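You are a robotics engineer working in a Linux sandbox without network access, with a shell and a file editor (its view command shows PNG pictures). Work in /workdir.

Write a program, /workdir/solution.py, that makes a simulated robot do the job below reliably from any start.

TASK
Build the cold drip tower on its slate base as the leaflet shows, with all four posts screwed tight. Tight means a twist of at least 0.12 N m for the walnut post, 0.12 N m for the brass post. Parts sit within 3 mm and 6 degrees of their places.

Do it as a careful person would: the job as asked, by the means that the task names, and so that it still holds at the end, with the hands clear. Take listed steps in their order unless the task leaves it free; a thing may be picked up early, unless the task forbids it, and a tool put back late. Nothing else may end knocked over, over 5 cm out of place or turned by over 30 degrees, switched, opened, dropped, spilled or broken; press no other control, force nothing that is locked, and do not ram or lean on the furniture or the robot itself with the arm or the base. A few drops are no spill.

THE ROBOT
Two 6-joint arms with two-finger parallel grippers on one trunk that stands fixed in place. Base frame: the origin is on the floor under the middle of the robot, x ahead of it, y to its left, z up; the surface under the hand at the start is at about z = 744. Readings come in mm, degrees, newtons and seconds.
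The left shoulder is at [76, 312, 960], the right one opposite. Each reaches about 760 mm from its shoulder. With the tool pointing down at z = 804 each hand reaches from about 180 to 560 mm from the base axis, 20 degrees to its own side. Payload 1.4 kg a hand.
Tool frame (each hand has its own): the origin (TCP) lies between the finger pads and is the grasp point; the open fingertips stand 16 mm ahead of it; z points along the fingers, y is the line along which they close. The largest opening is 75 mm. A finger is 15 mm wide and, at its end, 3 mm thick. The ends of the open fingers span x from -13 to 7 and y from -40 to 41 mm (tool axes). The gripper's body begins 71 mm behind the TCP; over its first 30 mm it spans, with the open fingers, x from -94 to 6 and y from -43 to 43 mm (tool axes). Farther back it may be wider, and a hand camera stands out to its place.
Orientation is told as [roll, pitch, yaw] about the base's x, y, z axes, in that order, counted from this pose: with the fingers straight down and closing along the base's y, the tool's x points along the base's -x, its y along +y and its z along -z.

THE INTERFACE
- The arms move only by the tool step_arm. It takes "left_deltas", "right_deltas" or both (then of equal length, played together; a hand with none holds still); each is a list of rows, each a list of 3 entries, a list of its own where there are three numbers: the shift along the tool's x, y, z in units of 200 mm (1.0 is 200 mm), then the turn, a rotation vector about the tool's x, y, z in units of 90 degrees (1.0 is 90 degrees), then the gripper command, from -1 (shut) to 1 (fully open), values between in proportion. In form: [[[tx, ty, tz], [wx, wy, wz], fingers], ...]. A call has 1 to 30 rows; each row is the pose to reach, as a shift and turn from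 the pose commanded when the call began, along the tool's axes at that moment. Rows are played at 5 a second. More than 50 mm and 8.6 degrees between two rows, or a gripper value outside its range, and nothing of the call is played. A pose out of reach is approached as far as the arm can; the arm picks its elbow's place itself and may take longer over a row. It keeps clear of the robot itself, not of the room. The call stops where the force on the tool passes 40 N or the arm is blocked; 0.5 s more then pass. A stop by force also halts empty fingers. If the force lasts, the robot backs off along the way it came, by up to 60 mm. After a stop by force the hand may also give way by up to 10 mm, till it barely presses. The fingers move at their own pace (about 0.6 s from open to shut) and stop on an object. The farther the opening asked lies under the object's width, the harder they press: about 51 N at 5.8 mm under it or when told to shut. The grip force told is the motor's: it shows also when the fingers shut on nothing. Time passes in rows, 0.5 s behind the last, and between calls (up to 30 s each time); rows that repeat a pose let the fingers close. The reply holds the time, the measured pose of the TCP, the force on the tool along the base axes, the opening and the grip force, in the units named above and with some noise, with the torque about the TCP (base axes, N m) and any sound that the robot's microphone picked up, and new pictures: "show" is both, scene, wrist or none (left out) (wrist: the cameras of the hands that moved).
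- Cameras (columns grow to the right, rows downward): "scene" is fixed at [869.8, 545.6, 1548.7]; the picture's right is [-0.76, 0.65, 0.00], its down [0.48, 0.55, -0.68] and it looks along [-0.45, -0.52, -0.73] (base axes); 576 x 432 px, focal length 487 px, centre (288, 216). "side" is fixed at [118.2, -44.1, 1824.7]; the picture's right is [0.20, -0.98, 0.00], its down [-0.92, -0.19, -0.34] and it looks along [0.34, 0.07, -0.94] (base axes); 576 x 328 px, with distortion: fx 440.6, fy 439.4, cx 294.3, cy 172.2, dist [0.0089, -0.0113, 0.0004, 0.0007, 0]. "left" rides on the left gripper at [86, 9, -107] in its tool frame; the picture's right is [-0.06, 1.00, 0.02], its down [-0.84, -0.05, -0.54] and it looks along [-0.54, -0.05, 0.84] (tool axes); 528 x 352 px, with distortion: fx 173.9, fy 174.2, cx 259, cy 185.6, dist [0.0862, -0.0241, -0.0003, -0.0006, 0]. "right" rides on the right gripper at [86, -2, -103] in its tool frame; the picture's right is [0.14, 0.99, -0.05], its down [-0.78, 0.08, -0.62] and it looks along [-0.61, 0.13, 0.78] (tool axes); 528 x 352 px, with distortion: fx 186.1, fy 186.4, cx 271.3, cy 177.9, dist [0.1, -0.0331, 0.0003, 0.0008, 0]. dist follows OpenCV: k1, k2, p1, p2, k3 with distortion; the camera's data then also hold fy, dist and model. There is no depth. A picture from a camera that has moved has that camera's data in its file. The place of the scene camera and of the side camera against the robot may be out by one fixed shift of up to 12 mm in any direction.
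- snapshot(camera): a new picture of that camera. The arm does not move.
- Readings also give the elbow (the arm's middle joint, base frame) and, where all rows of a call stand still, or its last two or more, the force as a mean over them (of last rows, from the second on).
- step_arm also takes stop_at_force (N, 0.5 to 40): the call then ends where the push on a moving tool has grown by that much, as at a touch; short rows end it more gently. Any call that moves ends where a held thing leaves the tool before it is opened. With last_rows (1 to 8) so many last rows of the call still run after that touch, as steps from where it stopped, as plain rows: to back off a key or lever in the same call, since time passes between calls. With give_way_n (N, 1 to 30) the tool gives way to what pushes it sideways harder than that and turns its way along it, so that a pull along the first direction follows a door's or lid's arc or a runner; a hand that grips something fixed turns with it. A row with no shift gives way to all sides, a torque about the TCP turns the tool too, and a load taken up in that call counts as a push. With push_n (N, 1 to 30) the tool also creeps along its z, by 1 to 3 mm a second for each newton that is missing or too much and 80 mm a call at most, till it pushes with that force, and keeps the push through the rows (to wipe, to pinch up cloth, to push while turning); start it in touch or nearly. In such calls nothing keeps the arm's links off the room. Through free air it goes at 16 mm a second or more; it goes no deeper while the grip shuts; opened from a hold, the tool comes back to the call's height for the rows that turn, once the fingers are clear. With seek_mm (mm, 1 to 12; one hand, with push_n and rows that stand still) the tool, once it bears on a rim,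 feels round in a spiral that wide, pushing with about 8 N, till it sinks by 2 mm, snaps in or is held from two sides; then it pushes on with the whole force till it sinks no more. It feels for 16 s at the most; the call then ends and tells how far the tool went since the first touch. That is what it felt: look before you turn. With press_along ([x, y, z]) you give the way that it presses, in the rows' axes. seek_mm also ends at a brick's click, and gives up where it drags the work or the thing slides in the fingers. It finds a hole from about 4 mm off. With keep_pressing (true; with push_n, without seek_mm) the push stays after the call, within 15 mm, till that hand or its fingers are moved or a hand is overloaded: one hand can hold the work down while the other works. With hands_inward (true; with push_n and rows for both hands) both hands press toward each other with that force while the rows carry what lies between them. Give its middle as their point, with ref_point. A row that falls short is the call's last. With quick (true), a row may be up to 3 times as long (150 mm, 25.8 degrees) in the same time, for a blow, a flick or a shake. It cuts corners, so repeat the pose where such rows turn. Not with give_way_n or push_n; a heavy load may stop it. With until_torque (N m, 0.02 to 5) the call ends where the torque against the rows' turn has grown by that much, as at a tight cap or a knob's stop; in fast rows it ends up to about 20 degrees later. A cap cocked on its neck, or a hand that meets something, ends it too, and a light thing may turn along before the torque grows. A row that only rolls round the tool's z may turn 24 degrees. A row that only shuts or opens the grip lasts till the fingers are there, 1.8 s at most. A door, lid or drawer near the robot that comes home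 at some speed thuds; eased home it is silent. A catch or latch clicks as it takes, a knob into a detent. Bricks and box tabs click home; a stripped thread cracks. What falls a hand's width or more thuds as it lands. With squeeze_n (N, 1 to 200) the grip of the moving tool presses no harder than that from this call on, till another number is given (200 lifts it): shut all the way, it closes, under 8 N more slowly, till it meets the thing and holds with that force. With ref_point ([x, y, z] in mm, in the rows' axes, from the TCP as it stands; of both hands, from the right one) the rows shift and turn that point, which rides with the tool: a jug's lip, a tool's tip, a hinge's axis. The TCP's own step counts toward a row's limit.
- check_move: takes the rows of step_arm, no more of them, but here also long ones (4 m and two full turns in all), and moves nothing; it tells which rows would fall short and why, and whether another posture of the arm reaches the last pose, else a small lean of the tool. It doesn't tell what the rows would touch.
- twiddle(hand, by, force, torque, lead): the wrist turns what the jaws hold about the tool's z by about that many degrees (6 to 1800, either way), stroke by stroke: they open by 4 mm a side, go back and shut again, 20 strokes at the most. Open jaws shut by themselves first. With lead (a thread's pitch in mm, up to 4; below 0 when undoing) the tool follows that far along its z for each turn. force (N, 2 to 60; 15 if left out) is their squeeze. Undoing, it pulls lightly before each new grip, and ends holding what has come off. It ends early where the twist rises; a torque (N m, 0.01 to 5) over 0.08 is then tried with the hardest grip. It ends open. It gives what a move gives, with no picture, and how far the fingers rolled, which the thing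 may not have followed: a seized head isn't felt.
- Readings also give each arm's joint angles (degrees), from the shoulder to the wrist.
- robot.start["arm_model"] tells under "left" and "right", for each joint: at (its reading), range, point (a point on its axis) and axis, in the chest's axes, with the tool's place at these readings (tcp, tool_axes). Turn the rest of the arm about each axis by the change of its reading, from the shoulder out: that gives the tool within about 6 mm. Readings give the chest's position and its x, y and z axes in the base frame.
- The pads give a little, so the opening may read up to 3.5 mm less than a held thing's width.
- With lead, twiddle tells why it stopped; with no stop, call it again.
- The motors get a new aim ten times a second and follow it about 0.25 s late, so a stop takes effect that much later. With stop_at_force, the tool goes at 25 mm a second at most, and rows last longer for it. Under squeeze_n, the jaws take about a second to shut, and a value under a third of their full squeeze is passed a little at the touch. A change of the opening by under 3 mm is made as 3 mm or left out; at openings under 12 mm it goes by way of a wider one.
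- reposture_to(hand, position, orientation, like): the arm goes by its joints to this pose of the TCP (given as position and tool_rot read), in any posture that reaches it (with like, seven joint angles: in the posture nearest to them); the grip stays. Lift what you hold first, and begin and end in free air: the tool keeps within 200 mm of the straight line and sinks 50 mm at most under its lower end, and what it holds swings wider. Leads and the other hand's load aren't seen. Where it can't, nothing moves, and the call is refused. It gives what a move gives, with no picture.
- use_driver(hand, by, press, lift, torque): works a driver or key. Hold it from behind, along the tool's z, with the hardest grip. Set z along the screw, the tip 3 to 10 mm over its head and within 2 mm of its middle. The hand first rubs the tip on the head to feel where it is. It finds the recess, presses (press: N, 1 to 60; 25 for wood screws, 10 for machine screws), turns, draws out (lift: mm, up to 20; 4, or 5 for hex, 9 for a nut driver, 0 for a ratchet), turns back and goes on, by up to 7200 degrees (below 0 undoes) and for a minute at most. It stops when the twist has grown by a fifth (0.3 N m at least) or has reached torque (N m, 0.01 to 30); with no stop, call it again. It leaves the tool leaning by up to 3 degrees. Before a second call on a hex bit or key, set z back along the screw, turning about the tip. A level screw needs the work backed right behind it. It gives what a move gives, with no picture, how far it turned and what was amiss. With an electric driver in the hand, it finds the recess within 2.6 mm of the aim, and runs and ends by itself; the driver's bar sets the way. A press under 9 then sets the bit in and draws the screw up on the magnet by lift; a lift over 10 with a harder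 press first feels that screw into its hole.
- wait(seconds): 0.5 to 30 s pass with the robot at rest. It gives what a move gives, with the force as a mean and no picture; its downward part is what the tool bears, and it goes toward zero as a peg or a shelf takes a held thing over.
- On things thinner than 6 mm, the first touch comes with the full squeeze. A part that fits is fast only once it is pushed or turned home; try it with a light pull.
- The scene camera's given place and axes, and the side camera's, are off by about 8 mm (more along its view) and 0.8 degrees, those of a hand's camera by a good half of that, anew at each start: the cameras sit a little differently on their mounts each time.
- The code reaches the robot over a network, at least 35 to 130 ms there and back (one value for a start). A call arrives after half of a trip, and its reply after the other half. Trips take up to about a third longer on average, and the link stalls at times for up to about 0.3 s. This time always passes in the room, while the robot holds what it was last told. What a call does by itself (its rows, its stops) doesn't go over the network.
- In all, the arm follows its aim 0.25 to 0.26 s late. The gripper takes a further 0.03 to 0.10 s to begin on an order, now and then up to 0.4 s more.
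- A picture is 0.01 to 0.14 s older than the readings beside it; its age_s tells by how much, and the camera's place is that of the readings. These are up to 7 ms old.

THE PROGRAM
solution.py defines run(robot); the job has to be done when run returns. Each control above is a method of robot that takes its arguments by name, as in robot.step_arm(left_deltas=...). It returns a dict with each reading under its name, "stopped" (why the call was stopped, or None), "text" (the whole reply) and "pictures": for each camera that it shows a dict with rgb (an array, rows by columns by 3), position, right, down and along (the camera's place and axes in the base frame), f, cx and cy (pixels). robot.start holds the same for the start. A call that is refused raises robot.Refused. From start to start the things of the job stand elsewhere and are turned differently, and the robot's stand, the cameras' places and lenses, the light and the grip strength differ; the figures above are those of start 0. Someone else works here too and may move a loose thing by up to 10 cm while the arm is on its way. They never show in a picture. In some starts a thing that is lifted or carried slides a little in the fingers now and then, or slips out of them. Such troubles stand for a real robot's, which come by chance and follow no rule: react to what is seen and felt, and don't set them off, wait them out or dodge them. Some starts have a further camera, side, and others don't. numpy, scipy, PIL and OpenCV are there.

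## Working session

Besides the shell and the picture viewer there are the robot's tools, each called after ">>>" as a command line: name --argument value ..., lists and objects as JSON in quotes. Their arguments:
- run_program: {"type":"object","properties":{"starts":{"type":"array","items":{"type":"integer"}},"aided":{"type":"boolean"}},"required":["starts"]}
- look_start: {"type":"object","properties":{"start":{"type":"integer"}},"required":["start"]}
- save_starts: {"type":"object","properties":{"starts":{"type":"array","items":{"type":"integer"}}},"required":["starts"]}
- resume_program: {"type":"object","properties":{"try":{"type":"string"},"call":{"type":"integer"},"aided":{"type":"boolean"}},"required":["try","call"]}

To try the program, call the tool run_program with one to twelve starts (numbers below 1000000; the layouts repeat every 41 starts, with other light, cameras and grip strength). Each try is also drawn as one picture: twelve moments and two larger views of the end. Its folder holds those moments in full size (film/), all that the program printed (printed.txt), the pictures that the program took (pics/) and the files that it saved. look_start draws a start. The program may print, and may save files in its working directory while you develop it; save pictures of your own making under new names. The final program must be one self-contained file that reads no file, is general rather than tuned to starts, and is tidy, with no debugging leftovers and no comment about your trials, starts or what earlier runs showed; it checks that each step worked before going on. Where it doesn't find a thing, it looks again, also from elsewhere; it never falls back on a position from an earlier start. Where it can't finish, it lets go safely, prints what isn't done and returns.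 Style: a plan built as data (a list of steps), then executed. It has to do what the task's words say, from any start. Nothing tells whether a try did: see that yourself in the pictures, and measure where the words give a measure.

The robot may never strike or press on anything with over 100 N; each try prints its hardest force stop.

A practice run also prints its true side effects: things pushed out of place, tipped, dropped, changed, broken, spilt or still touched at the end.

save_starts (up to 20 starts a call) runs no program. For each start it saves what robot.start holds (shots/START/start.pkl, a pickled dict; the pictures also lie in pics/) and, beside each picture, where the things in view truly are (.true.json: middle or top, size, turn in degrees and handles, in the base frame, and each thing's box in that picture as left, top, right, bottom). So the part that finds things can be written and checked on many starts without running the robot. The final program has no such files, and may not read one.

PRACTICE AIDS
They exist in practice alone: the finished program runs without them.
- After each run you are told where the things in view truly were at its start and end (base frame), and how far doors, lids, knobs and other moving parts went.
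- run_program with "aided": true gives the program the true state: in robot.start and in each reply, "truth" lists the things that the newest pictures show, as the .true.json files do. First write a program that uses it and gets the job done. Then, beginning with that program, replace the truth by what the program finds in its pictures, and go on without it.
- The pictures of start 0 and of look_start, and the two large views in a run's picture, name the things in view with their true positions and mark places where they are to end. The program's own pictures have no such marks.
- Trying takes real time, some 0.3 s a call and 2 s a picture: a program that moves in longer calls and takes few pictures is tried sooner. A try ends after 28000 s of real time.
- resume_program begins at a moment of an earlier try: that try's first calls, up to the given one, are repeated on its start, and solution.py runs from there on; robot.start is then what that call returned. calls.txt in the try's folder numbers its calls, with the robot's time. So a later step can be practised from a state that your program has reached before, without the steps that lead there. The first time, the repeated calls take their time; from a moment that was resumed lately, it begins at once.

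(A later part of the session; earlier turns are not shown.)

>>> run_program --starts '[164,113,99,90,125,97,115,116,117,100]' --aided true

```text
start 164: the program ran to its end; ended at 3505 s after 2414 calls; force stops 0; side effects: none; picture: runs/021_start164/film.png
truly, at the start (base frame, mm): slate tower base middle [502.0, -83.0, 760.0], turned -179.0 degrees; cork coaster middle [331.0, -250.0, 759.0], turned -11.0 degrees; glass server middle [572.0, -256.0, 792.0], turned 155.0 degrees; long deck middle [316.0, -18.0, 763.0], turned 77.0 degrees; short deck middle [439.0, 142.0, 761.0], turned -103.0 degrees; black seat ring middle [318.0, 261.0, 763.0], turned -67.0 degrees; brass finial middle [589.0, 330.0, 754.0], turned 95.0 degrees; black seat ring middle [475.0, 298.0, 763.0], turned 105.0 degrees; brass finial middle [464.0, 250.0, 768.0], turned -123.0 degrees; amber grounds glass middle [424.0, -256.0, 790.0], turned 109.0 degrees; white filter middle [339.0, -333.0, 776.0], turned -89.0 degrees; drip spreader middle [465.0, -327.0, 763.0], turned -97.0 degrees; blue water glass middle [540.0, -332.0, 797.0], turned 148.0 degrees; drip nozzle middle [579.0, -416.0, 796.0], turned -89.0 degrees; walnut cover middle [438.0, -460.0, 768.0], turned -60.0 degrees; walnut post middle [538.0, 152.0, 811.0], turned 96.0 degrees
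truly, at the end (base frame, mm): slate tower base middle [501.0, -82.0, 760.0], turned -179.0 degrees; cork coaster middle [501.0, -82.0, 770.0], turned 0.0 degrees; glass server middle [501.0, -83.0, 812.0], turned 118.0 degrees; long deck middle [502.0, -82.0, 879.0], turned 1.0 degrees; short deck middle [502.0, -82.0, 992.0], turned -179.0 degrees; black seat ring middle [502.0, -81.0, 880.0], turned -64.0 degrees; brass finial middle [268.0, -492.0, 754.0], turned -168.0 degrees; black seat ring middle [501.0, -82.0, 998.0], turned 119.0 degrees; brass finial middle [464.0, 250.0, 768.0], turned -123.0 degrees; amber grounds glass middle [501.0, -81.0, 908.0], turned 95.0 degrees; white filter middle [502.0, -80.0, 914.0], turned -68.0 degrees; drip spreader middle [501.0, -82.0, 945.0], turned -55.0 degrees; blue water glass middle [500.0, -82.0, 1034.0], turned 178.0 degrees; drip nozzle middle [500.0, -82.0, 1025.0], turned -51.0 degrees; walnut cover middle [500.0, -82.0, 1084.0], turned -15.0 degrees; walnut post middle [425.0, -83.0, 822.0], turned 31.0 degrees
STOPPED first finial the brass finial cannot be put down the way it is held

start 113: the program ran to its end; ended at 954 s after 726 calls; force stops 0; side effects: none; picture: runs/021_start113/film.png
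truly, at the start (base frame, mm): slate tower base middle [481.0, 35.0, 747.0], turned -103.0 degrees; cork coaster middle [263.0, 397.0, 746.0], turned 107.0 degrees; glass server middle [346.0, 366.0, 776.0], turned -164.0 degrees; long deck middle [347.0, -182.0, 753.0], turned 3.0 degrees; short deck middle [350.0, -258.0, 748.0], turned 5.0 degrees; black seat ring middle [311.0, 443.0, 740.0], turned 51.0 degrees; brass finial middle [474.0, 456.0, 744.0], turned 167.0 degrees; black seat ring middle [517.0, -283.0, 750.0], turned 16.0 degrees; brass finial middle [528.0, 401.0, 741.0], turned -95.0 degrees; amber grounds glass middle [459.0, 318.0, 774.0], turned -127.0 degrees; white filter middle [314.0, 257.0, 762.0], turned -84.0 degrees; drip spreader middle [368.0, 293.0, 749.0], turned 74.0 degrees; blue water glass middle [470.0, 387.0, 781.0], turned 40.0 degrees; drip nozzle middle [460.0, 247.0, 780.0], turned -85.0 degrees; walnut cover middle [369.0, 184.0, 754.0], turned -149.0 degrees; walnut post middle [503.0, -371.0, 794.0], turned 46.0 degrees
truly, at the end (base frame, mm): slate tower base middle [481.0, 35.0, 747.0], turned -103.0 degrees; cork coaster middle [477.0, -157.0, 746.0], turned -43.0 degrees; glass server middle [346.0, 366.0, 776.0], turned -164.0 degrees; long deck middle [346.0, -182.0, 753.0], turned 3.0 degrees; short deck middle [350.0, -258.0, 748.0], turned 4.0 degrees; black seat ring middle [311.0, 443.0, 740.0], turned 51.0 degrees; brass finial middle [474.0, 456.0, 744.0], turned 167.0 degrees; black seat ring middle [517.0, -283.0, 750.0], turned 16.0 degrees; brass finial middle [528.0, 401.0, 741.0], turned -95.0 degrees; amber grounds glass middle [459.0, 318.0, 774.0], turned -127.0 degrees; white filter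 middle [314.0, 257.0, 762.0], turned -84.0 degrees; drip spreader middle [368.0, 293.0, 749.0], turned 74.0 degrees; blue water glass middle [470.0, 387.0, 781.0], turned 40.0 degrees; drip nozzle middle [460.0, 247.0, 780.0], turned -85.0 degrees; walnut cover middle [369.0, 184.0, 754.0], turned -149.0 degrees; walnut post middle [504.0, -370.0, 794.0], turned 46.0 degrees
STOPPED cork coaster the cork coaster cannot be put down the way it is held

start 99: the program ran to its end; ended at 3448 s after 2432 calls; force stops 0; side effects: none; picture: runs/021_start99/film.png
truly, at the start (base frame, mm): slate tower base middle [436.0, 47.0, 746.0], turned 175.0 degrees; cork coaster middle [287.0, -133.0, 745.0], turned -36.0 degrees; glass server middle [439.0, -248.0, 776.0], turned 74.0 degrees; long deck middle [272.0, 270.0, 752.0], turned 158.0 degrees; short deck middle [232.0, 83.0, 736.0], turned -172.0 degrees; black seat ring middle [207.0, 414.0, 749.0], turned 73.0 degrees; brass finial middle [430.0, 445.0, 743.0], turned -178.0 degrees; black seat ring middle [320.0, 442.0, 744.0], turned 36.0 degrees; brass finial middle [435.0, 377.0, 754.0], turned 112.0 degrees; amber grounds glass middle [361.0, -127.0, 774.0], turned 23.0 degrees; white filter middle [288.0, -244.0, 761.0], turned 21.0 degrees; drip spreader middle [374.0, -215.0, 748.0], turned -13.0 degrees; blue water glass middle [477.0, -139.0, 781.0], turned 106.0 degrees; drip nozzle middle [580.0, -297.0, 742.0], turned -73.0 degrees; walnut cover middle [350.0, -385.0, 751.0], turned -47.0 degrees; walnut post middle [405.0, 209.0, 795.0], turned 4.0 degrees
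truly, at the end (base frame, mm): slate tower base middle [435.0, 48.0, 746.0], turned 174.0 degrees; cork coaster middle [434.0, 49.0, 755.0], turned 68.0 degrees; glass server middle [434.0, 47.0, 796.0], turned 109.0 degrees; long deck middle [435.0, 48.0, 861.0], turned 174.0 degrees; short deck middle [435.0, 48.0, 970.0], turned 174.0 degrees; black seat ring middle [434.0, 48.0, 976.0], turned -57.0 degrees; brass finial middle [384.0, 53.0, 989.0], turned 118.0 degrees; black seat ring middle [435.0, 49.0, 861.0], turned -115.0 degrees; brass finial middle [486.0, 44.0, 989.0], turned 113.0 degrees; amber grounds glass middle [435.0, 50.0, 889.0], turned 71.0 degrees; white filter middle [435.0, 49.0, 894.0], turned -1.0 degrees; drip spreader middle [435.0, 50.0, 924.0], turned 8.0 degrees; blue water glass middle [434.0, 48.0, 1010.0], turned 130.0 degrees; drip nozzle middle [433.0, 48.0, 1001.0], turned -41.0 degrees; walnut cover middle [434.0, 48.0, 1058.0], turned 85.0 degrees; walnut post middle [361.0, 55.0, 806.0], turned -15.0 degrees

start 90: the program ran to its end; ended at 3152 s after 2078 calls; force stops 0; side effects: none; picture: runs/021_start90/film.png
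truly, at the start (base frame, mm): slate tower base middle [469.0, -55.0, 764.0], turned 94.0 degrees; cork coaster middle [393.0, -267.0, 763.0], turned -106.0 degrees; glass server middle [633.0, -224.0, 788.0], turned -65.0 degrees; long deck middle [381.0, 168.0, 770.0], turned 90.0 degrees; short deck middle [504.0, 196.0, 765.0], turned 146.0 degrees; black seat ring middle [383.0, 329.0, 767.0], turned 156.0 degrees; brass finial middle [616.0, 240.0, 771.0], turned 90.0 degrees; black seat ring middle [486.0, 347.0, 763.0], turned 16.0 degrees; brass finial middle [566.0, 352.0, 761.0], turned 36.0 degrees; amber grounds glass middle [476.0, -231.0, 791.0], turned 67.0 degrees; white filter middle [391.0, -363.0, 779.0], turned 99.0 degrees; drip spreader middle [460.0, -345.0, 766.0], turned -24.0 degrees; blue water glass middle [602.0, -308.0, 798.0], turned -114.0 degrees; drip nozzle middle [467.0, -428.0, 797.0], turned 160.0 degrees; walnut cover middle [372.0, -449.0, 772.0], turned 113.0 degrees; walnut post middle [584.0, 206.0, 812.0], turned 19.0 degrees
truly, at the end (base frame, mm): slate tower base middle [469.0, -55.0, 764.0], turned 94.0 degrees; cork coaster middle [470.0, -55.0, 773.0], turned -93.0 degrees; glass server middle [470.0, -55.0, 812.0], turned -69.0 degrees; long deck middle [469.0, -55.0, 875.0], turned 94.0 degrees; short deck middle [469.0, -55.0, 980.0], turned 94.0 degrees; black seat ring middle [468.0, -55.0, 986.0], turned 124.0 degrees; brass finial middle [616.0, 240.0, 771.0], turned 90.0 degrees; black seat ring middle [469.0, -55.0, 875.0], turned -47.0 degrees; brass finial middle [472.0, -104.0, 999.0], turned 0.0 degrees; amber grounds glass middle [469.0, -54.0, 902.0], turned 141.0 degrees; white filter middle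 [469.0, -54.0, 907.0], turned 133.0 degrees; drip spreader middle [469.0, -54.0, 936.0], turned 59.0 degrees; blue water glass middle [468.0, -55.0, 1020.0], turned -80.0 degrees; drip nozzle middle [468.0, -55.0, 1011.0], turned -149.0 degrees; walnut cover middle [469.0, -55.0, 1066.0], turned 175.0 degrees; walnut post middle [475.0, -126.0, 822.0], turned 88.0 degrees
STOPPED second finial the brass finial is not seen where it should be

start 125: the program ran to its end; ended at 3226 s after 2241 calls; force stops 0; side effects: none; picture: runs/021_start125/film.png
truly, at the start (base frame, mm): slate tower base middle [391.0, -4.0, 760.0], turned -78.0 degrees; cork coaster middle [215.0, -215.0, 759.0], turned -39.0 degrees; glass server middle [305.0, -218.0, 789.0], turned 122.0 degrees; long deck middle [233.0, 120.0, 765.0], turned 46.0 degrees; short deck middle [360.0, 175.0, 760.0], turned 97.0 degrees; black seat ring middle [248.0, 237.0, 762.0], turned -145.0 degrees; brass finial middle [339.0, 275.0, 767.0], turned -162.0 degrees; black seat ring middle [363.0, 338.0, 762.0], turned -100.0 degrees; brass finial middle [411.0, 358.0, 767.0], turned -120.0 degrees; amber grounds glass middle [383.0, -232.0, 787.0], turned -89.0 degrees; white filter middle [202.0, -305.0, 774.0], turned -153.0 degrees; drip spreader middle [297.0, -319.0, 762.0], turned -7.0 degrees; blue water glass middle [403.0, -297.0, 793.0], turned -97.0 degrees; drip nozzle middle [333.0, -418.0, 792.0], turned -94.0 degrees; walnut cover middle [238.0, -393.0, 767.0], turned 61.0 degrees; walnut post middle [463.0, 226.0, 807.0], turned 57.0 degrees
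truly, at the end (base frame, mm): slate tower base middle [398.0, 2.0, 760.0], turned -84.0 degrees; cork coaster middle [397.0, 3.0, 768.0], turned -73.0 degrees; glass server middle [397.0, 2.0, 807.0], turned -172.0 degrees; long deck middle [397.0, 2.0, 869.0], turned -84.0 degrees; short deck middle [397.0, 2.0, 973.0], turned 96.0 degrees; black seat ring middle [397.0, 2.0, 869.0], turned 176.0 degrees; brass finial middle [403.0, -47.0, 991.0], turned -178.0 degrees; black seat ring middle [397.0, 1.0, 979.0], turned -151.0 degrees; brass finial middle [392.0, 50.0, 991.0], turned 155.0 degrees; amber grounds glass middle [397.0, 2.0, 896.0], turned -80.0 degrees; white filter middle [397.0, 2.0, 901.0], turned -93.0 degrees; drip spreader middle [397.0, 2.0, 929.0], turned 25.0 degrees; blue water glass middle [397.0, 0.0, 1012.0], turned -61.0 degrees; drip nozzle middle [397.0, 0.0, 1003.0], turned -26.0 degrees; walnut cover middle [397.0, 0.0, 1057.0], turned 177.0 degrees; walnut post middle [390.0, 71.0, 817.0], turned -36.0 degrees

start 97: the program ran to its end; ended at 2930 s after 2108 calls; force stops 0; side effects: none; picture: runs/021_start97/film.png
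truly, at the start (base frame, mm): slate tower base middle [427.0, 27.0, 759.0], turned -96.0 degrees; cork coaster middle [278.0, -113.0, 758.0], turned 55.0 degrees; glass server middle [495.0, -135.0, 789.0], turned 170.0 degrees; long deck middle [259.0, 119.0, 763.0], turned 97.0 degrees; short deck middle [266.0, 239.0, 759.0], turned -175.0 degrees; black seat ring middle [219.0, 413.0, 758.0], turned 61.0 degrees; brass finial middle [370.0, 273.0, 766.0], turned 37.0 degrees; black seat ring middle [300.0, 385.0, 761.0], turned 107.0 degrees; brass finial middle [400.0, 385.0, 766.0], turned -40.0 degrees; amber grounds glass middle [384.0, -120.0, 787.0], turned -34.0 degrees; white filter middle [270.0, -243.0, 774.0], turned -157.0 degrees; drip spreader middle [366.0, -253.0, 761.0], turned 170.0 degrees; blue water glass middle [494.0, -244.0, 794.0], turned -41.0 degrees; drip nozzle middle [429.0, -321.0, 793.0], turned -69.0 degrees; walnut cover middle [283.0, -341.0, 766.0], turned 176.0 degrees; walnut post middle [463.0, 262.0, 808.0], turned 52.0 degrees
truly, at the end (base frame, mm): slate tower base middle [428.0, 27.0, 759.0], turned -97.0 degrees; cork coaster middle [428.0, 27.0, 768.0], turned 37.0 degrees; glass server middle [428.0, 29.0, 808.0], turned -173.0 degrees; long deck middle [427.0, 27.0, 873.0], turned 83.0 degrees; short deck middle [427.0, 27.0, 981.0], turned 83.0 degrees; black seat ring middle [426.0, 26.0, 987.0], turned 143.0 degrees; brass finial middle [421.0, -23.0, 1000.0], turned 31.0 degrees; black seat ring middle [428.0, 26.0, 873.0], turned -7.0 degrees; brass finial middle [434.0, 78.0, 1000.0], turned -147.0 degrees; amber grounds glass middle [428.0, 26.0, 900.0], turned 2.0 degrees; white filter middle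 [428.0, 26.0, 906.0], turned -118.0 degrees; drip spreader middle [429.0, 26.0, 935.0], turned -150.0 degrees; blue water glass middle [426.0, 26.0, 1021.0], turned -8.0 degrees; drip nozzle middle [426.0, 26.0, 1012.0], turned -28.0 degrees; walnut cover middle [426.0, 26.0, 1069.0], turned -71.0 degrees; walnut post middle [419.0, -45.0, 818.0], turned -118.0 degrees

start 115: the program ran to its end; ended at 3299 s after 2324 calls; force stops 0; side effects: none; picture: runs/021_start115/film.png
truly, at the start (base frame, mm): slate tower base middle [470.0, -40.0, 747.0], turned -169.0 degrees; cork coaster middle [399.0, -154.0, 746.0], turned 54.0 degrees; glass server middle [572.0, -163.0, 775.0], turned -11.0 degrees; long deck middle [330.0, 280.0, 752.0], turned 85.0 degrees; short deck middle [419.0, 249.0, 747.0], turned 90.0 degrees; black seat ring middle [295.0, 388.0, 749.0], turned 72.0 degrees; brass finial middle [459.0, 355.0, 754.0], turned -111.0 degrees; black seat ring middle [407.0, 404.0, 749.0], turned -149.0 degrees; brass finial middle [579.0, 294.0, 744.0], turned -8.0 degrees; amber grounds glass middle [466.0, -201.0, 773.0], turned -48.0 degrees; white filter middle [400.0, -227.0, 761.0], turned 140.0 degrees; drip spreader middle [469.0, -287.0, 749.0], turned 140.0 degrees; blue water glass middle [564.0, -292.0, 780.0], turned -115.0 degrees; drip nozzle middle [503.0, -365.0, 779.0], turned 92.0 degrees; walnut cover middle [381.0, -413.0, 749.0], turned -166.0 degrees; walnut post middle [518.0, 213.0, 793.0], turned -51.0 degrees
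truly, at the end (base frame, mm): slate tower base middle [467.0, -36.0, 747.0], turned -173.0 degrees; cork coaster middle [468.0, -36.0, 755.0], turned -99.0 degrees; glass server middle [466.0, -37.0, 793.0], turned 16.0 degrees; long deck middle [467.0, -36.0, 854.0], turned 7.0 degrees; short deck middle [467.0, -37.0, 955.0], turned 7.0 degrees; black seat ring middle [466.0, -37.0, 961.0], turned -53.0 degrees; brass finial middle [515.0, -31.0, 973.0], turned -165.0 degrees; black seat ring middle [467.0, -37.0, 854.0], turned 101.0 degrees; brass finial middle [420.0, -42.0, 973.0], turned -19.0 degrees; amber grounds glass middle [466.0, -37.0, 880.0], turned -46.0 degrees; white filter middle [466.0, -37.0, 885.0], turned 140.0 degrees; drip spreader middle [467.0, -37.0, 913.0], turned 165.0 degrees; blue water glass middle [466.0, -38.0, 993.0], turned -77.0 degrees; drip nozzle middle [466.0, -38.0, 985.0], turned 134.0 degrees; walnut cover middle [465.0, -38.0, 1038.0], turned -50.0 degrees; walnut post middle [535.0, -28.0, 802.0], turned -34.0 degrees

start 116: the program ran to its end; ended at 2599 s after 1954 calls; force stops 0; side effects: none; picture: runs/021_start116/film.png
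truly, at the start (base frame, mm): slate tower base middle [535.0, -10.0, 758.0], turned -99.0 degrees; cork coaster middle [592.0, 316.0, 757.0], turned -87.0 degrees; glass server middle [458.0, 156.0, 788.0], turned 77.0 degrees; long deck middle [338.0, -338.0, 764.0], turned 86.0 degrees; short deck middle [362.0, 23.0, 749.0], turned 87.0 degrees; black seat ring middle [351.0, 404.0, 757.0], turned 108.0 degrees; brass finial middle [452.0, -275.0, 766.0], turned -105.0 degrees; black seat ring middle [433.0, -211.0, 761.0], turned 71.0 degrees; brass finial middle [493.0, -233.0, 766.0], turned -12.0 degrees; amber grounds glass middle [565.0, 250.0, 786.0], turned -176.0 degrees; white filter middle [471.0, 359.0, 773.0], turned 26.0 degrees; drip spreader middle [470.0, 271.0, 760.0], turned 40.0 degrees; blue water glass middle [557.0, 154.0, 793.0], turned -64.0 degrees; drip nozzle middle [328.0, 167.0, 792.0], turned -133.0 degrees; walnut cover middle [350.0, 256.0, 766.0], turned -146.0 degrees; walnut post middle [546.0, -221.0, 806.0], turned -116.0 degrees
truly, at the end (base frame, mm): slate tower base middle [534.0, -9.0, 758.0], turned -99.0 degrees; cork coaster middle [535.0, -9.0, 767.0], turned 176.0 degrees; glass server middle [535.0, -9.0, 807.0], turned 88.0 degrees; long deck middle [534.0, -9.0, 870.0], turned -99.0 degrees; short deck middle [534.0, -9.0, 976.0], turned 81.0 degrees; black seat ring middle [533.0, -9.0, 982.0], turned -10.0 degrees; brass finial middle [526.0, -58.0, 995.0], turned -44.0 degrees; black seat ring middle [534.0, -9.0, 871.0], turned 77.0 degrees; brass finial middle [542.0, 40.0, 995.0], turned -1.0 degrees; amber grounds glass middle [534.0, -9.0, 898.0], turned -172.0 degrees; white filter middle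 [535.0, -9.0, 903.0], turned -12.0 degrees; drip spreader middle [534.0, -8.0, 932.0], turned 48.0 degrees; blue water glass middle [533.0, -9.0, 1016.0], turned -79.0 degrees; drip nozzle middle [533.0, -9.0, 1007.0], turned -164.0 degrees; walnut cover middle [533.0, -9.0, 1063.0], turned -176.0 degrees; walnut post middle [546.0, 62.0, 817.0], turned -98.0 degrees

start 117: the program ran to its end; ended at 2758 s after 2023 calls; force stops 0; side effects: none; picture: runs/021_start117/film.png
truly, at the start (base frame, mm): slate tower base middle [404.0, -15.0, 750.0], turned -1.0 degrees; cork coaster middle [276.0, 283.0, 749.0], turned 59.0 degrees; glass server middle [473.0, 282.0, 778.0], turned -110.0 degrees; long deck middle [247.0, 115.0, 746.0], turned -87.0 degrees; short deck middle [408.0, -383.0, 751.0], turned -69.0 degrees; black seat ring middle [372.0, -224.0, 753.0], turned -48.0 degrees; brass finial middle [327.0, -313.0, 757.0], turned 12.0 degrees; black seat ring middle [376.0, 339.0, 749.0], turned -12.0 degrees; brass finial middle [485.0, -284.0, 757.0], turned -45.0 degrees; amber grounds glass middle [494.0, 207.0, 776.0], turned -80.0 degrees; white filter middle [300.0, 204.0, 764.0], turned 21.0 degrees; drip spreader middle [418.0, 185.0, 752.0], turned -149.0 degrees; blue water glass middle [397.0, 279.0, 783.0], turned 26.0 degrees; drip nozzle middle [578.0, -391.0, 772.0], turned 125.0 degrees; walnut cover middle [388.0, 110.0, 757.0], turned 135.0 degrees; walnut post middle [523.0, -238.0, 795.0], turned -37.0 degrees
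truly, at the end (base frame, mm): slate tower base middle [403.0, -14.0, 750.0], turned -1.0 degrees; cork coaster middle [403.0, -14.0, 759.0], turned -15.0 degrees; glass server middle [403.0, -15.0, 796.0], turned -121.0 degrees; long deck middle [402.0, -14.0, 855.0], turned -2.0 degrees; short deck middle [402.0, -14.0, 955.0], turned -2.0 degrees; black seat ring middle [402.0, -13.0, 856.0], turned -122.0 degrees; brass finial middle [450.0, -15.0, 973.0], turned 29.0 degrees; black seat ring middle [402.0, -14.0, 961.0], turned -129.0 degrees; brass finial middle [356.0, -12.0, 973.0], turned -36.0 degrees; amber grounds glass middle [401.0, -13.0, 881.0], turned -71.0 degrees; white filter middle [401.0, -13.0, 886.0], turned 30.0 degrees; drip spreader middle [401.0, -12.0, 913.0], turned -147.0 degrees; blue water glass middle [401.0, -14.0, 993.0], turned -9.0 degrees; drip nozzle middle [400.0, -14.0, 984.0], turned 173.0 degrees; walnut cover middle [400.0, -14.0, 1037.0], turned 149.0 degrees; walnut post middle [470.0, -15.0, 805.0], turned -64.0 degrees

start 100: the program ran to its end; ended at 2540 s after 1788 calls; force stops 0; side effects: none; picture: runs/021_start100/film.png
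truly, at the start (base frame, mm): slate tower base middle [342.0, 70.0, 760.0], turned -96.0 degrees; cork coaster middle [227.0, -114.0, 759.0], turned -104.0 degrees; glass server middle [371.0, -85.0, 788.0], turned 79.0 degrees; long deck middle [194.0, 366.0, 766.0], turned 82.0 degrees; short deck middle [293.0, 319.0, 760.0], turned -83.0 degrees; black seat ring middle [242.0, 488.0, 762.0], turned 50.0 degrees; brass finial middle [308.0, 417.0, 767.0], turned 107.0 degrees; black seat ring middle [376.0, 466.0, 762.0], turned 16.0 degrees; brass finial middle [341.0, 362.0, 767.0], turned -88.0 degrees; amber grounds glass middle [404.0, -160.0, 786.0], turned 11.0 degrees; white filter middle [236.0, -179.0, 774.0], turned 133.0 degrees; drip spreader middle [322.0, -182.0, 762.0], turned -27.0 degrees; blue water glass middle [305.0, -119.0, 793.0], turned -122.0 degrees; drip nozzle middle [417.0, -276.0, 792.0], turned 144.0 degrees; walnut cover middle [249.0, -317.0, 765.0], turned -167.0 degrees; walnut post middle [382.0, 333.0, 806.0], turned -85.0 degrees
truly, at the end (base frame, mm): slate tower base middle [341.0, 70.0, 760.0], turned -97.0 degrees; cork coaster middle [341.0, 71.0, 769.0], turned 158.0 degrees; glass server middle [341.0, 69.0, 806.0], turned 79.0 degrees; long deck middle [341.0, 71.0, 867.0], turned -97.0 degrees; short deck middle [341.0, 71.0, 969.0], turned -97.0 degrees; black seat ring middle [341.0, 70.0, 868.0], turned -18.0 degrees; brass finial middle [335.0, 23.0, 987.0], turned -179.0 degrees; black seat ring middle [341.0, 71.0, 975.0], turned -54.0 degrees; brass finial middle [348.0, 118.0, 987.0], turned 154.0 degrees; amber grounds glass middle [341.0, 69.0, 893.0], turned 73.0 degrees; white filter middle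 [341.0, 69.0, 899.0], turned -175.0 degrees; drip spreader middle [342.0, 70.0, 926.0], turned -60.0 degrees; blue water glass middle [340.0, 71.0, 1007.0], turned -98.0 degrees; drip nozzle middle [340.0, 71.0, 999.0], turned -161.0 degrees; walnut cover middle [340.0, 71.0, 1052.0], turned -22.0 degrees; walnut post middle [332.0, 2.0, 816.0], turned -92.0 degrees
```

```bash
cd /workdir && rm -rf tmp/src_c9a && cp -r src tmp/src_c9a && for s in 164 113 99 90 125 97 115 116 117 100; do echo "== $s"; grep -E "scale|FAIL|CRASH|STOP|END|SEEK|RELAY" runs/021_start$s/say.txt | cut -c1-220; done
```

```text
== 164
[82 80s] scale 1.05 22
[107 146s] FAILED the slate base is not seen where it should be in carry_out>bring>put>arrive>expect
[127 177s] SEEK ['slate base'] [491.81 -84.86 748.34] -> []
[659 946s] FAILED the fingers did not get round the glass server in carry_out>bring>pick
[1339 1884s] FAILED no free way was found for the right arm in carry_out>bring>put>arrive>go
[1446 2051s] SEEK ['drip spreader'] [ 328.02 -336.03  782.41] -> [('drip_spreader', array([ 417., -375.,  759.]), 0)]
[1763 2513s] SEEK ['walnut cover'] [ 568.68 -419.14  800.33] -> []
[1872 2673s]  plan brass_finial [454. 247. 759.] lean 0 right tilt 48 grip 0 merit -43.6 RELAY
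[1872 2673s]  plan brass_finial [588. 326. 757.] lean 88 left tilt -66 grip 0 merit -37.0 RELAY
[1879 2705s]  plan brass_finial [590. 326. 757.] lean 88 left tilt -66 grip 0 merit -36.3 RELAY
[1927 2781s]  plan brass_finial [454. 248. 760.] lean 0 right tilt 48 grip 0 merit -43.7 RELAY
[1954 2839s] FAILED the fingers did not get round the brass finial in carry_out>bring>pick
[1956 2842s]  plan brass_finial [453. 248. 760.] lean 0 left tilt 48 grip 0 merit -41.0 RELAY
[1977 2890s] FAILED the fingers did not get round the brass finial in carry_out>bring>pick
[1979 2893s]  plan brass_finial [454. 247. 760.] lean 0 left tilt 54 grip 0 merit -32.7 RELAY
[2001 2937s] FAILED the brass finial cannot be put down the way it is held in carry_out>bring>put
[2003 2938s] FAILED the brass finial cannot be put down the way it is held in carry_out>bring>put
[2086 3042s] FAILED the brass finial did not go into its place in carry_out>recover>set_down>put
[2169 3136s] FAILED the brass finial did not go into its place in carry_out>bring>put
[2210 3195s]  plan brass_finial [455. 247. 760.] lean 0 left tilt 48 grip 0 merit -23.2 RELAY
[2327 3392s] FAILED a move of the right arm is out of reach in carry_out>bring>put>settle>_shake>move>_rows
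[2331 3398s] STOPPED the brass finial cannot be put down the way it is held
[2414 3504s] END real 5026 cpu 319
== 113
[82 74s] scale 0.972 22
[160 223s] FAILED the cork coaster did not go into its place in carry_out>bring>put
[164 227s] FAILED the cork coaster cannot be put down the way it is held in carry_out>bring>put
[231 318s] SEEK ['walnut cover'] [344.12 118.09 761.5 ] -> [('walnut_cover', array([367., 183., 743.]), 2)]
[231 318s]  plan cork_coaster [339. 111. 760.] lean 90 right tilt 126 grip 0 merit -38.7 RELAY
[290 395s] FAILED the cork coaster cannot be put down the way it is held in carry_out>bring>put
[391 524s] FAILED the cork coaster did not go into its place in carry_out>bring>put
[456 610s] FAILED the cork coaster did not go into its place in carry_out>bring>put
[532 704s] FAILED the cork coaster did not go into its place in carry_out>recover>set_down>put
[536 708s] FAILED the cork coaster cannot be put down the way it is held in carry_out>bring>put
[686 897s] FAILED the cork coaster did not go into its place in carry_out>bring>put
[688 899s] STOPPED the cork coaster cannot be put down the way it is held
[726 954s] END real 1480 cpu 88
== 99
[82 72s] scale 1.02 22
[153 205s] SEEK ['brass post'] [393.14 334.92 798.24] -> [('brass_post', array([407., 250., 743.]), 0)]
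[585 801s] FAILED the left arm was stopped: stopped in row 8 (left hand): the held thing left the tool; the commanded pose is now the measured one in carry_out>screw>follow>move
[732 1033s] FAILED the left arm was stopped: stopped in row 30 (left hand): the held thing left the tool; the commanded pose is now the measured one in carry_out>screw>follow>move
[775 1080s] FAILED the left arm was stopped: stopped in row 30 (left hand): the held thing left the tool; the commanded pose is now the measured one in carry_out>screw>follow>move
[811 1122s] FAILED the left arm was stopped: stopped in row 7 (left hand): the held thing left the tool; the commanded pose is now the measured one in carry_out>screw>follow>move
[866 1195s] FAILED the left arm was stopped: stopped in row 8 (left hand): the held thing left the tool; the commanded pose is now the measured one in carry_out>screw>follow>move
[902 1236s] FAILED the left arm was stopped: stopped in row 30 (left hand): the held thing left the tool; the commanded pose is now the measured one in carry_out>screw>follow>move
[1809 2441s]  plan short_deck [224.  85. 734.] lean 1 left tilt -6 grip 1 merit -44.3 RELAY
[1814 2452s]  plan short_deck [223.  86. 734.] lean 1 left tilt -6 grip 1 merit -46.1 RELAY
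[2028 2749s]  plan drip_nozzle [ 535. -308.  745.] lean 91 right tilt 114 grip 0 merit -36.5 RELAY
[2033 2771s]  plan drip_nozzle [ 542. -309.  744.] lean 92 right tilt 114 grip 0 merit -38.1 RELAY
[2087 2859s] FAILED no free way was found for the left arm in carry_out>bring>choose>inspect>park>go
[2091 2859s] FAILED a move of the left arm is out of reach in carry_out>bring>choose>inspect>park>go>travel>move>_rows
[2091 2859s] FAILED no free way was found for the left arm in carry_out>bring>choose>inspect>park>go
[2207 3038s]  plan brass_finial [425. 448. 732.] lean 0 left tilt 36 grip 0 merit -40.3 RELAY
[2207 3038s]  plan brass_finial [429. 379. 742.] lean 0 left tilt 36 grip 0 merit -40.4 RELAY
[2214 3079s]  plan brass_finial [422. 447. 733.] lean 0 left tilt 36 grip 0 merit -40.3 RELAY
[2232 3125s] FAILED the fingers did not get round the brass finial in carry_out>bring>pick
[2234 3128s]  plan brass_finial [423. 448. 733.] lean 0 left tilt 42 grip 0 merit -37.9 RELAY
[2234 3128s]  plan brass_finial [428. 378. 743.] lean 0 left tilt 42 grip 0 merit -37.2 RELAY
[2237 3160s]  plan brass_finial [428. 379. 743.] lean 0 left tilt 48 grip 0 merit -36.8 RELAY
[2289 3240s] FAILED the fingers did not get round the brass finial in carry_out>bring>pick
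[2289 3240s]  plan brass_finial [423. 449. 733.] lean 0 left tilt 42 grip 0 merit -41.5 RELAY
[2371 3371s] FAILED the fingers did not get round the brass finial in carry_out>bring>pick
[2432 3448s] END real 4724 cpu 355
== 90
[82 79s] scale 0.982 22
[1297 1791s] FAILED the white filter is not seen where it should be in carry_out>bring>pick>expect
[1330 1848s] SEEK ['white filter'] [ 390.6  -371.69  779.9 ] -> [('white_filter', array([ 427., -422.,  759.]), 0)]
[1735 2448s]  plan brass_finial [570. 347. 749.] lean 0 left tilt 24 grip 0 merit -26.9 RELAY
[1770 2521s] SEEK ['brass finial'] [468.59 445.41 756.72] -> [('brass_finial', array([481., 448., 755.]), 93)]
[1770 2521s]  plan brass_finial [569. 346. 749.] lean 0 left tilt 18 grip 0 merit -27.1 RELAY
[1770 2521s]  plan brass_finial [481. 448. 755.] lean 93 left tilt -90 grip 0 merit -36.2 RELAY
[1773 2556s]  plan brass_finial [569. 346. 749.] lean 0 left tilt 18 grip 0 merit -27.2 RELAY
[1823 2634s]  plan brass_finial [480. 447. 755.] lean 93 left tilt -90 grip 0 merit -33.7 RELAY
[1882 2737s]  plan brass_finial [480. 448. 755.] lean 93 left tilt -78 grip 0 merit -31.0 RELAY
[1917 2810s] SEEK ['brass finial'] [467.7  444.34 754.59] -> [('brass_finial', array([481., 447., 755.]), 90)]
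[1939 2854s] FAILED the brass finial is not seen where it should be in carry_out>bring>pick>expect
[1939 2854s]  plan brass_finial [482. 446. 756.] lean 92 left tilt -90 grip 0 merit -27.3 RELAY
[1972 2924s] SEEK ['brass finial'] [469.64 444.74 755.17] -> [('brass_finial', array([487., 457., 772.]), 91)]
[1983 2942s] FAILED the brass finial is not seen where it should be in carry_out>bring>pick>expect
[1991 2953s] FAILED the brass finial is not seen where it should be in carry_out>bring>pick>expect
[1991 2953s]  plan brass_finial [486. 458. 771.] lean 93 left tilt -42 grip 0 merit -13.8 RELAY
[2004 2985s] FAILED the brass finial is not seen where it should be in carry_out>bring>pick>expect
[2009 2992s]  plan brass_finial [480. 464. 772.] lean 94 left tilt -42 grip 0 merit -15.8 RELAY
[2014 3012s] FAILED the brass finial is not seen where it should be in carry_out>bring>pick>expect
[2014 3012s]  plan brass_finial [480. 464. 772.] lean 94 left tilt -42 grip 0 merit -8.8 RELAY
[2036 3057s] FAILED the fingers did not close on the brass finial in carry_out>bring>pick
[2048 3070s] FAILED the brass finial is not seen where it should be in carry_out>bring>pick>expect
[2048 3070s]  plan brass_finial [482. 463. 772.] lean 95 left tilt -42 grip 0 merit -13.6 RELAY
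[2051 3088s]  plan brass_finial [482. 462. 772.] lean 95 left tilt -42 grip 0 merit -12.9 RELAY
[2061 3115s] FAILED the brass finial is not seen where it should be in carry_out>bring>pick>expect
[2064 3121s]  plan brass_finial [489. 453. 772.] lean 95 left tilt -78 grip 0 merit -1.4 RELAY
[2074 3146s] STOPPED the brass finial is not seen where it should be
[2078 3152s] END real 4386 cpu 400
== 125
[82 76s] scale 0.959 22
[638 922s] FAILED the glass server did not go into its place in carry_out>bring>put
[1438 1999s]  plan white_filter [ 207. -302.  762.] lean 0 right tilt 0 grip 0 merit -32.4 RELAY
[1445 2021s]  plan white_filter [ 208. -303.  762.] lean 1 right tilt -6 grip 0 merit -32.1 RELAY
[1531 2132s] FAILED the white filter did not go into its place in carry_out>bring>put
[1595 2221s] FAILED the white filter did not go into its place in carry_out>bring>put
[2042 2900s]  plan brass_finial [343. 276. 761.] lean 0 left tilt 12 grip 0 merit -27.7 RELAY
[2042 2900s]  plan brass_finial [414. 359. 762.] lean 0 left tilt 12 grip 0 merit -28.1 RELAY
[2049 2940s]  plan brass_finial [342. 275. 761.] lean 1 left tilt 6 grip 0 merit -27.8 RELAY
[2241 3226s] END real 5030 cpu 345
== 97
[82 73s] scale 1.004 22
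[561 813s] FAILED the glass server does not sit in its place in carry_out>bring
[1310 1792s] FAILED the white filter cannot be put down the way it is held in carry_out>bring>put
[1312 1794s] FAILED the white filter cannot be put down the way it is held in carry_out>bring>put
[1466 2009s]  plan short_deck [271. 241. 757.] lean 0 left tilt -6 grip 0 merit -27.2 RELAY
[1489 2048s] SEEK ['brass finial'] [271.49 241.23 762.75] -> [('brass_finial', array([374., 275., 756.]), 0)]
[1489 2048s]  plan short_deck [270. 241. 757.] lean 0 left tilt -6 grip 0 merit -31.2 RELAY
[1600 2193s] FAILED the seat ring is not seen where it should be in carry_out>bring>pick>expect
[1608 2208s] FAILED the seat ring is not seen where it should be in carry_out>bring>pick>expect
[1619 2222s] FAILED the seat ring is not seen where it should be in carry_out>bring>pick>expect
[1627 2237s] FAILED the seat ring is not seen where it should be in carry_out>bring>pick>expect
[1635 2252s] FAILED the seat ring is not seen where it should be in carry_out>bring>pick>expect
[1654 2281s] FAILED the fingers did not close on the seat ring in carry_out>bring>pick
[1682 2320s] FAILED the seat ring cannot be put down the way it is held in carry_out>bring>put
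[1684 2321s] FAILED the seat ring cannot be put down the way it is held in carry_out>bring>put
[1992 2745s]  plan brass_finial [373. 274. 757.] lean 0 left tilt 12 grip 0 merit -26.6 RELAY
[1997 2770s]  plan brass_finial [372. 274. 757.] lean 0 left tilt 12 grip 0 merit -26.7 RELAY
[2108 2930s] END real 4070 cpu 251
== 115
[82 72s] scale 0.939 22
[668 960s] FAILED the second walnut post did not come tight in carry_out>screw
[904 1375s] FAILED the second walnut post did not come tight in carry_out>screw
[1639 2329s] FAILED the left arm was stopped: stopped in row 7 (left hand): the held thing left the tool; the commanded pose is now the measured one in carry_out>bring>put>arrive>go>travel>move
[1665 2363s] SEEK ['seat ring'] [456.16 259.34 868.26] -> [('seat_ring', array([451., 304., 750.]), 26)]
[1949 2771s] FAILED the short deck is not seen where it should be in carry_out>bring>put>look>expect
[2208 3128s]  plan brass_finial [582. 294. 734.] lean 0 left tilt 24 grip 0 merit -38.2 RELAY
[2324 3299s] END real 4541 cpu 209
== 116
[82 72s] scale 0.984 22
[109 139s] FAILED the slate base is not seen where it should be in carry_out>bring>put>arrive>expect
[129 167s] SEEK ['slate base'] [544.79  -8.99 744.38] -> []
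[1830 2401s]  plan brass_finial [ 463. -274.  754.] lean 0 right tilt 18 grip 0 merit -27.0 RELAY
[1954 2599s] END real 3838 cpu 193
== 117
[82 72s] scale 0.93 22
[180 253s] SEEK ['brass post'] [ 514.12 -236.35  798.17] -> [('brass_post', array([ 508., -298.,  748.]), 0)]
[557 806s] FAILED the right arm was stopped: stopped in row 30 (right hand): the held thing left the tool; the commanded pose is now the measured one in carry_out>screw>follow>move
[609 861s] FAILED the second walnut post did not come tight in carry_out>screw
[734 1020s] FAILED the glass server does not sit in its place in carry_out>bring
[2023 2758s] END real 4042 cpu 223
== 100
[82 72s] scale 0.95 22
[1788 2540s] END real 3809 cpu 198
```

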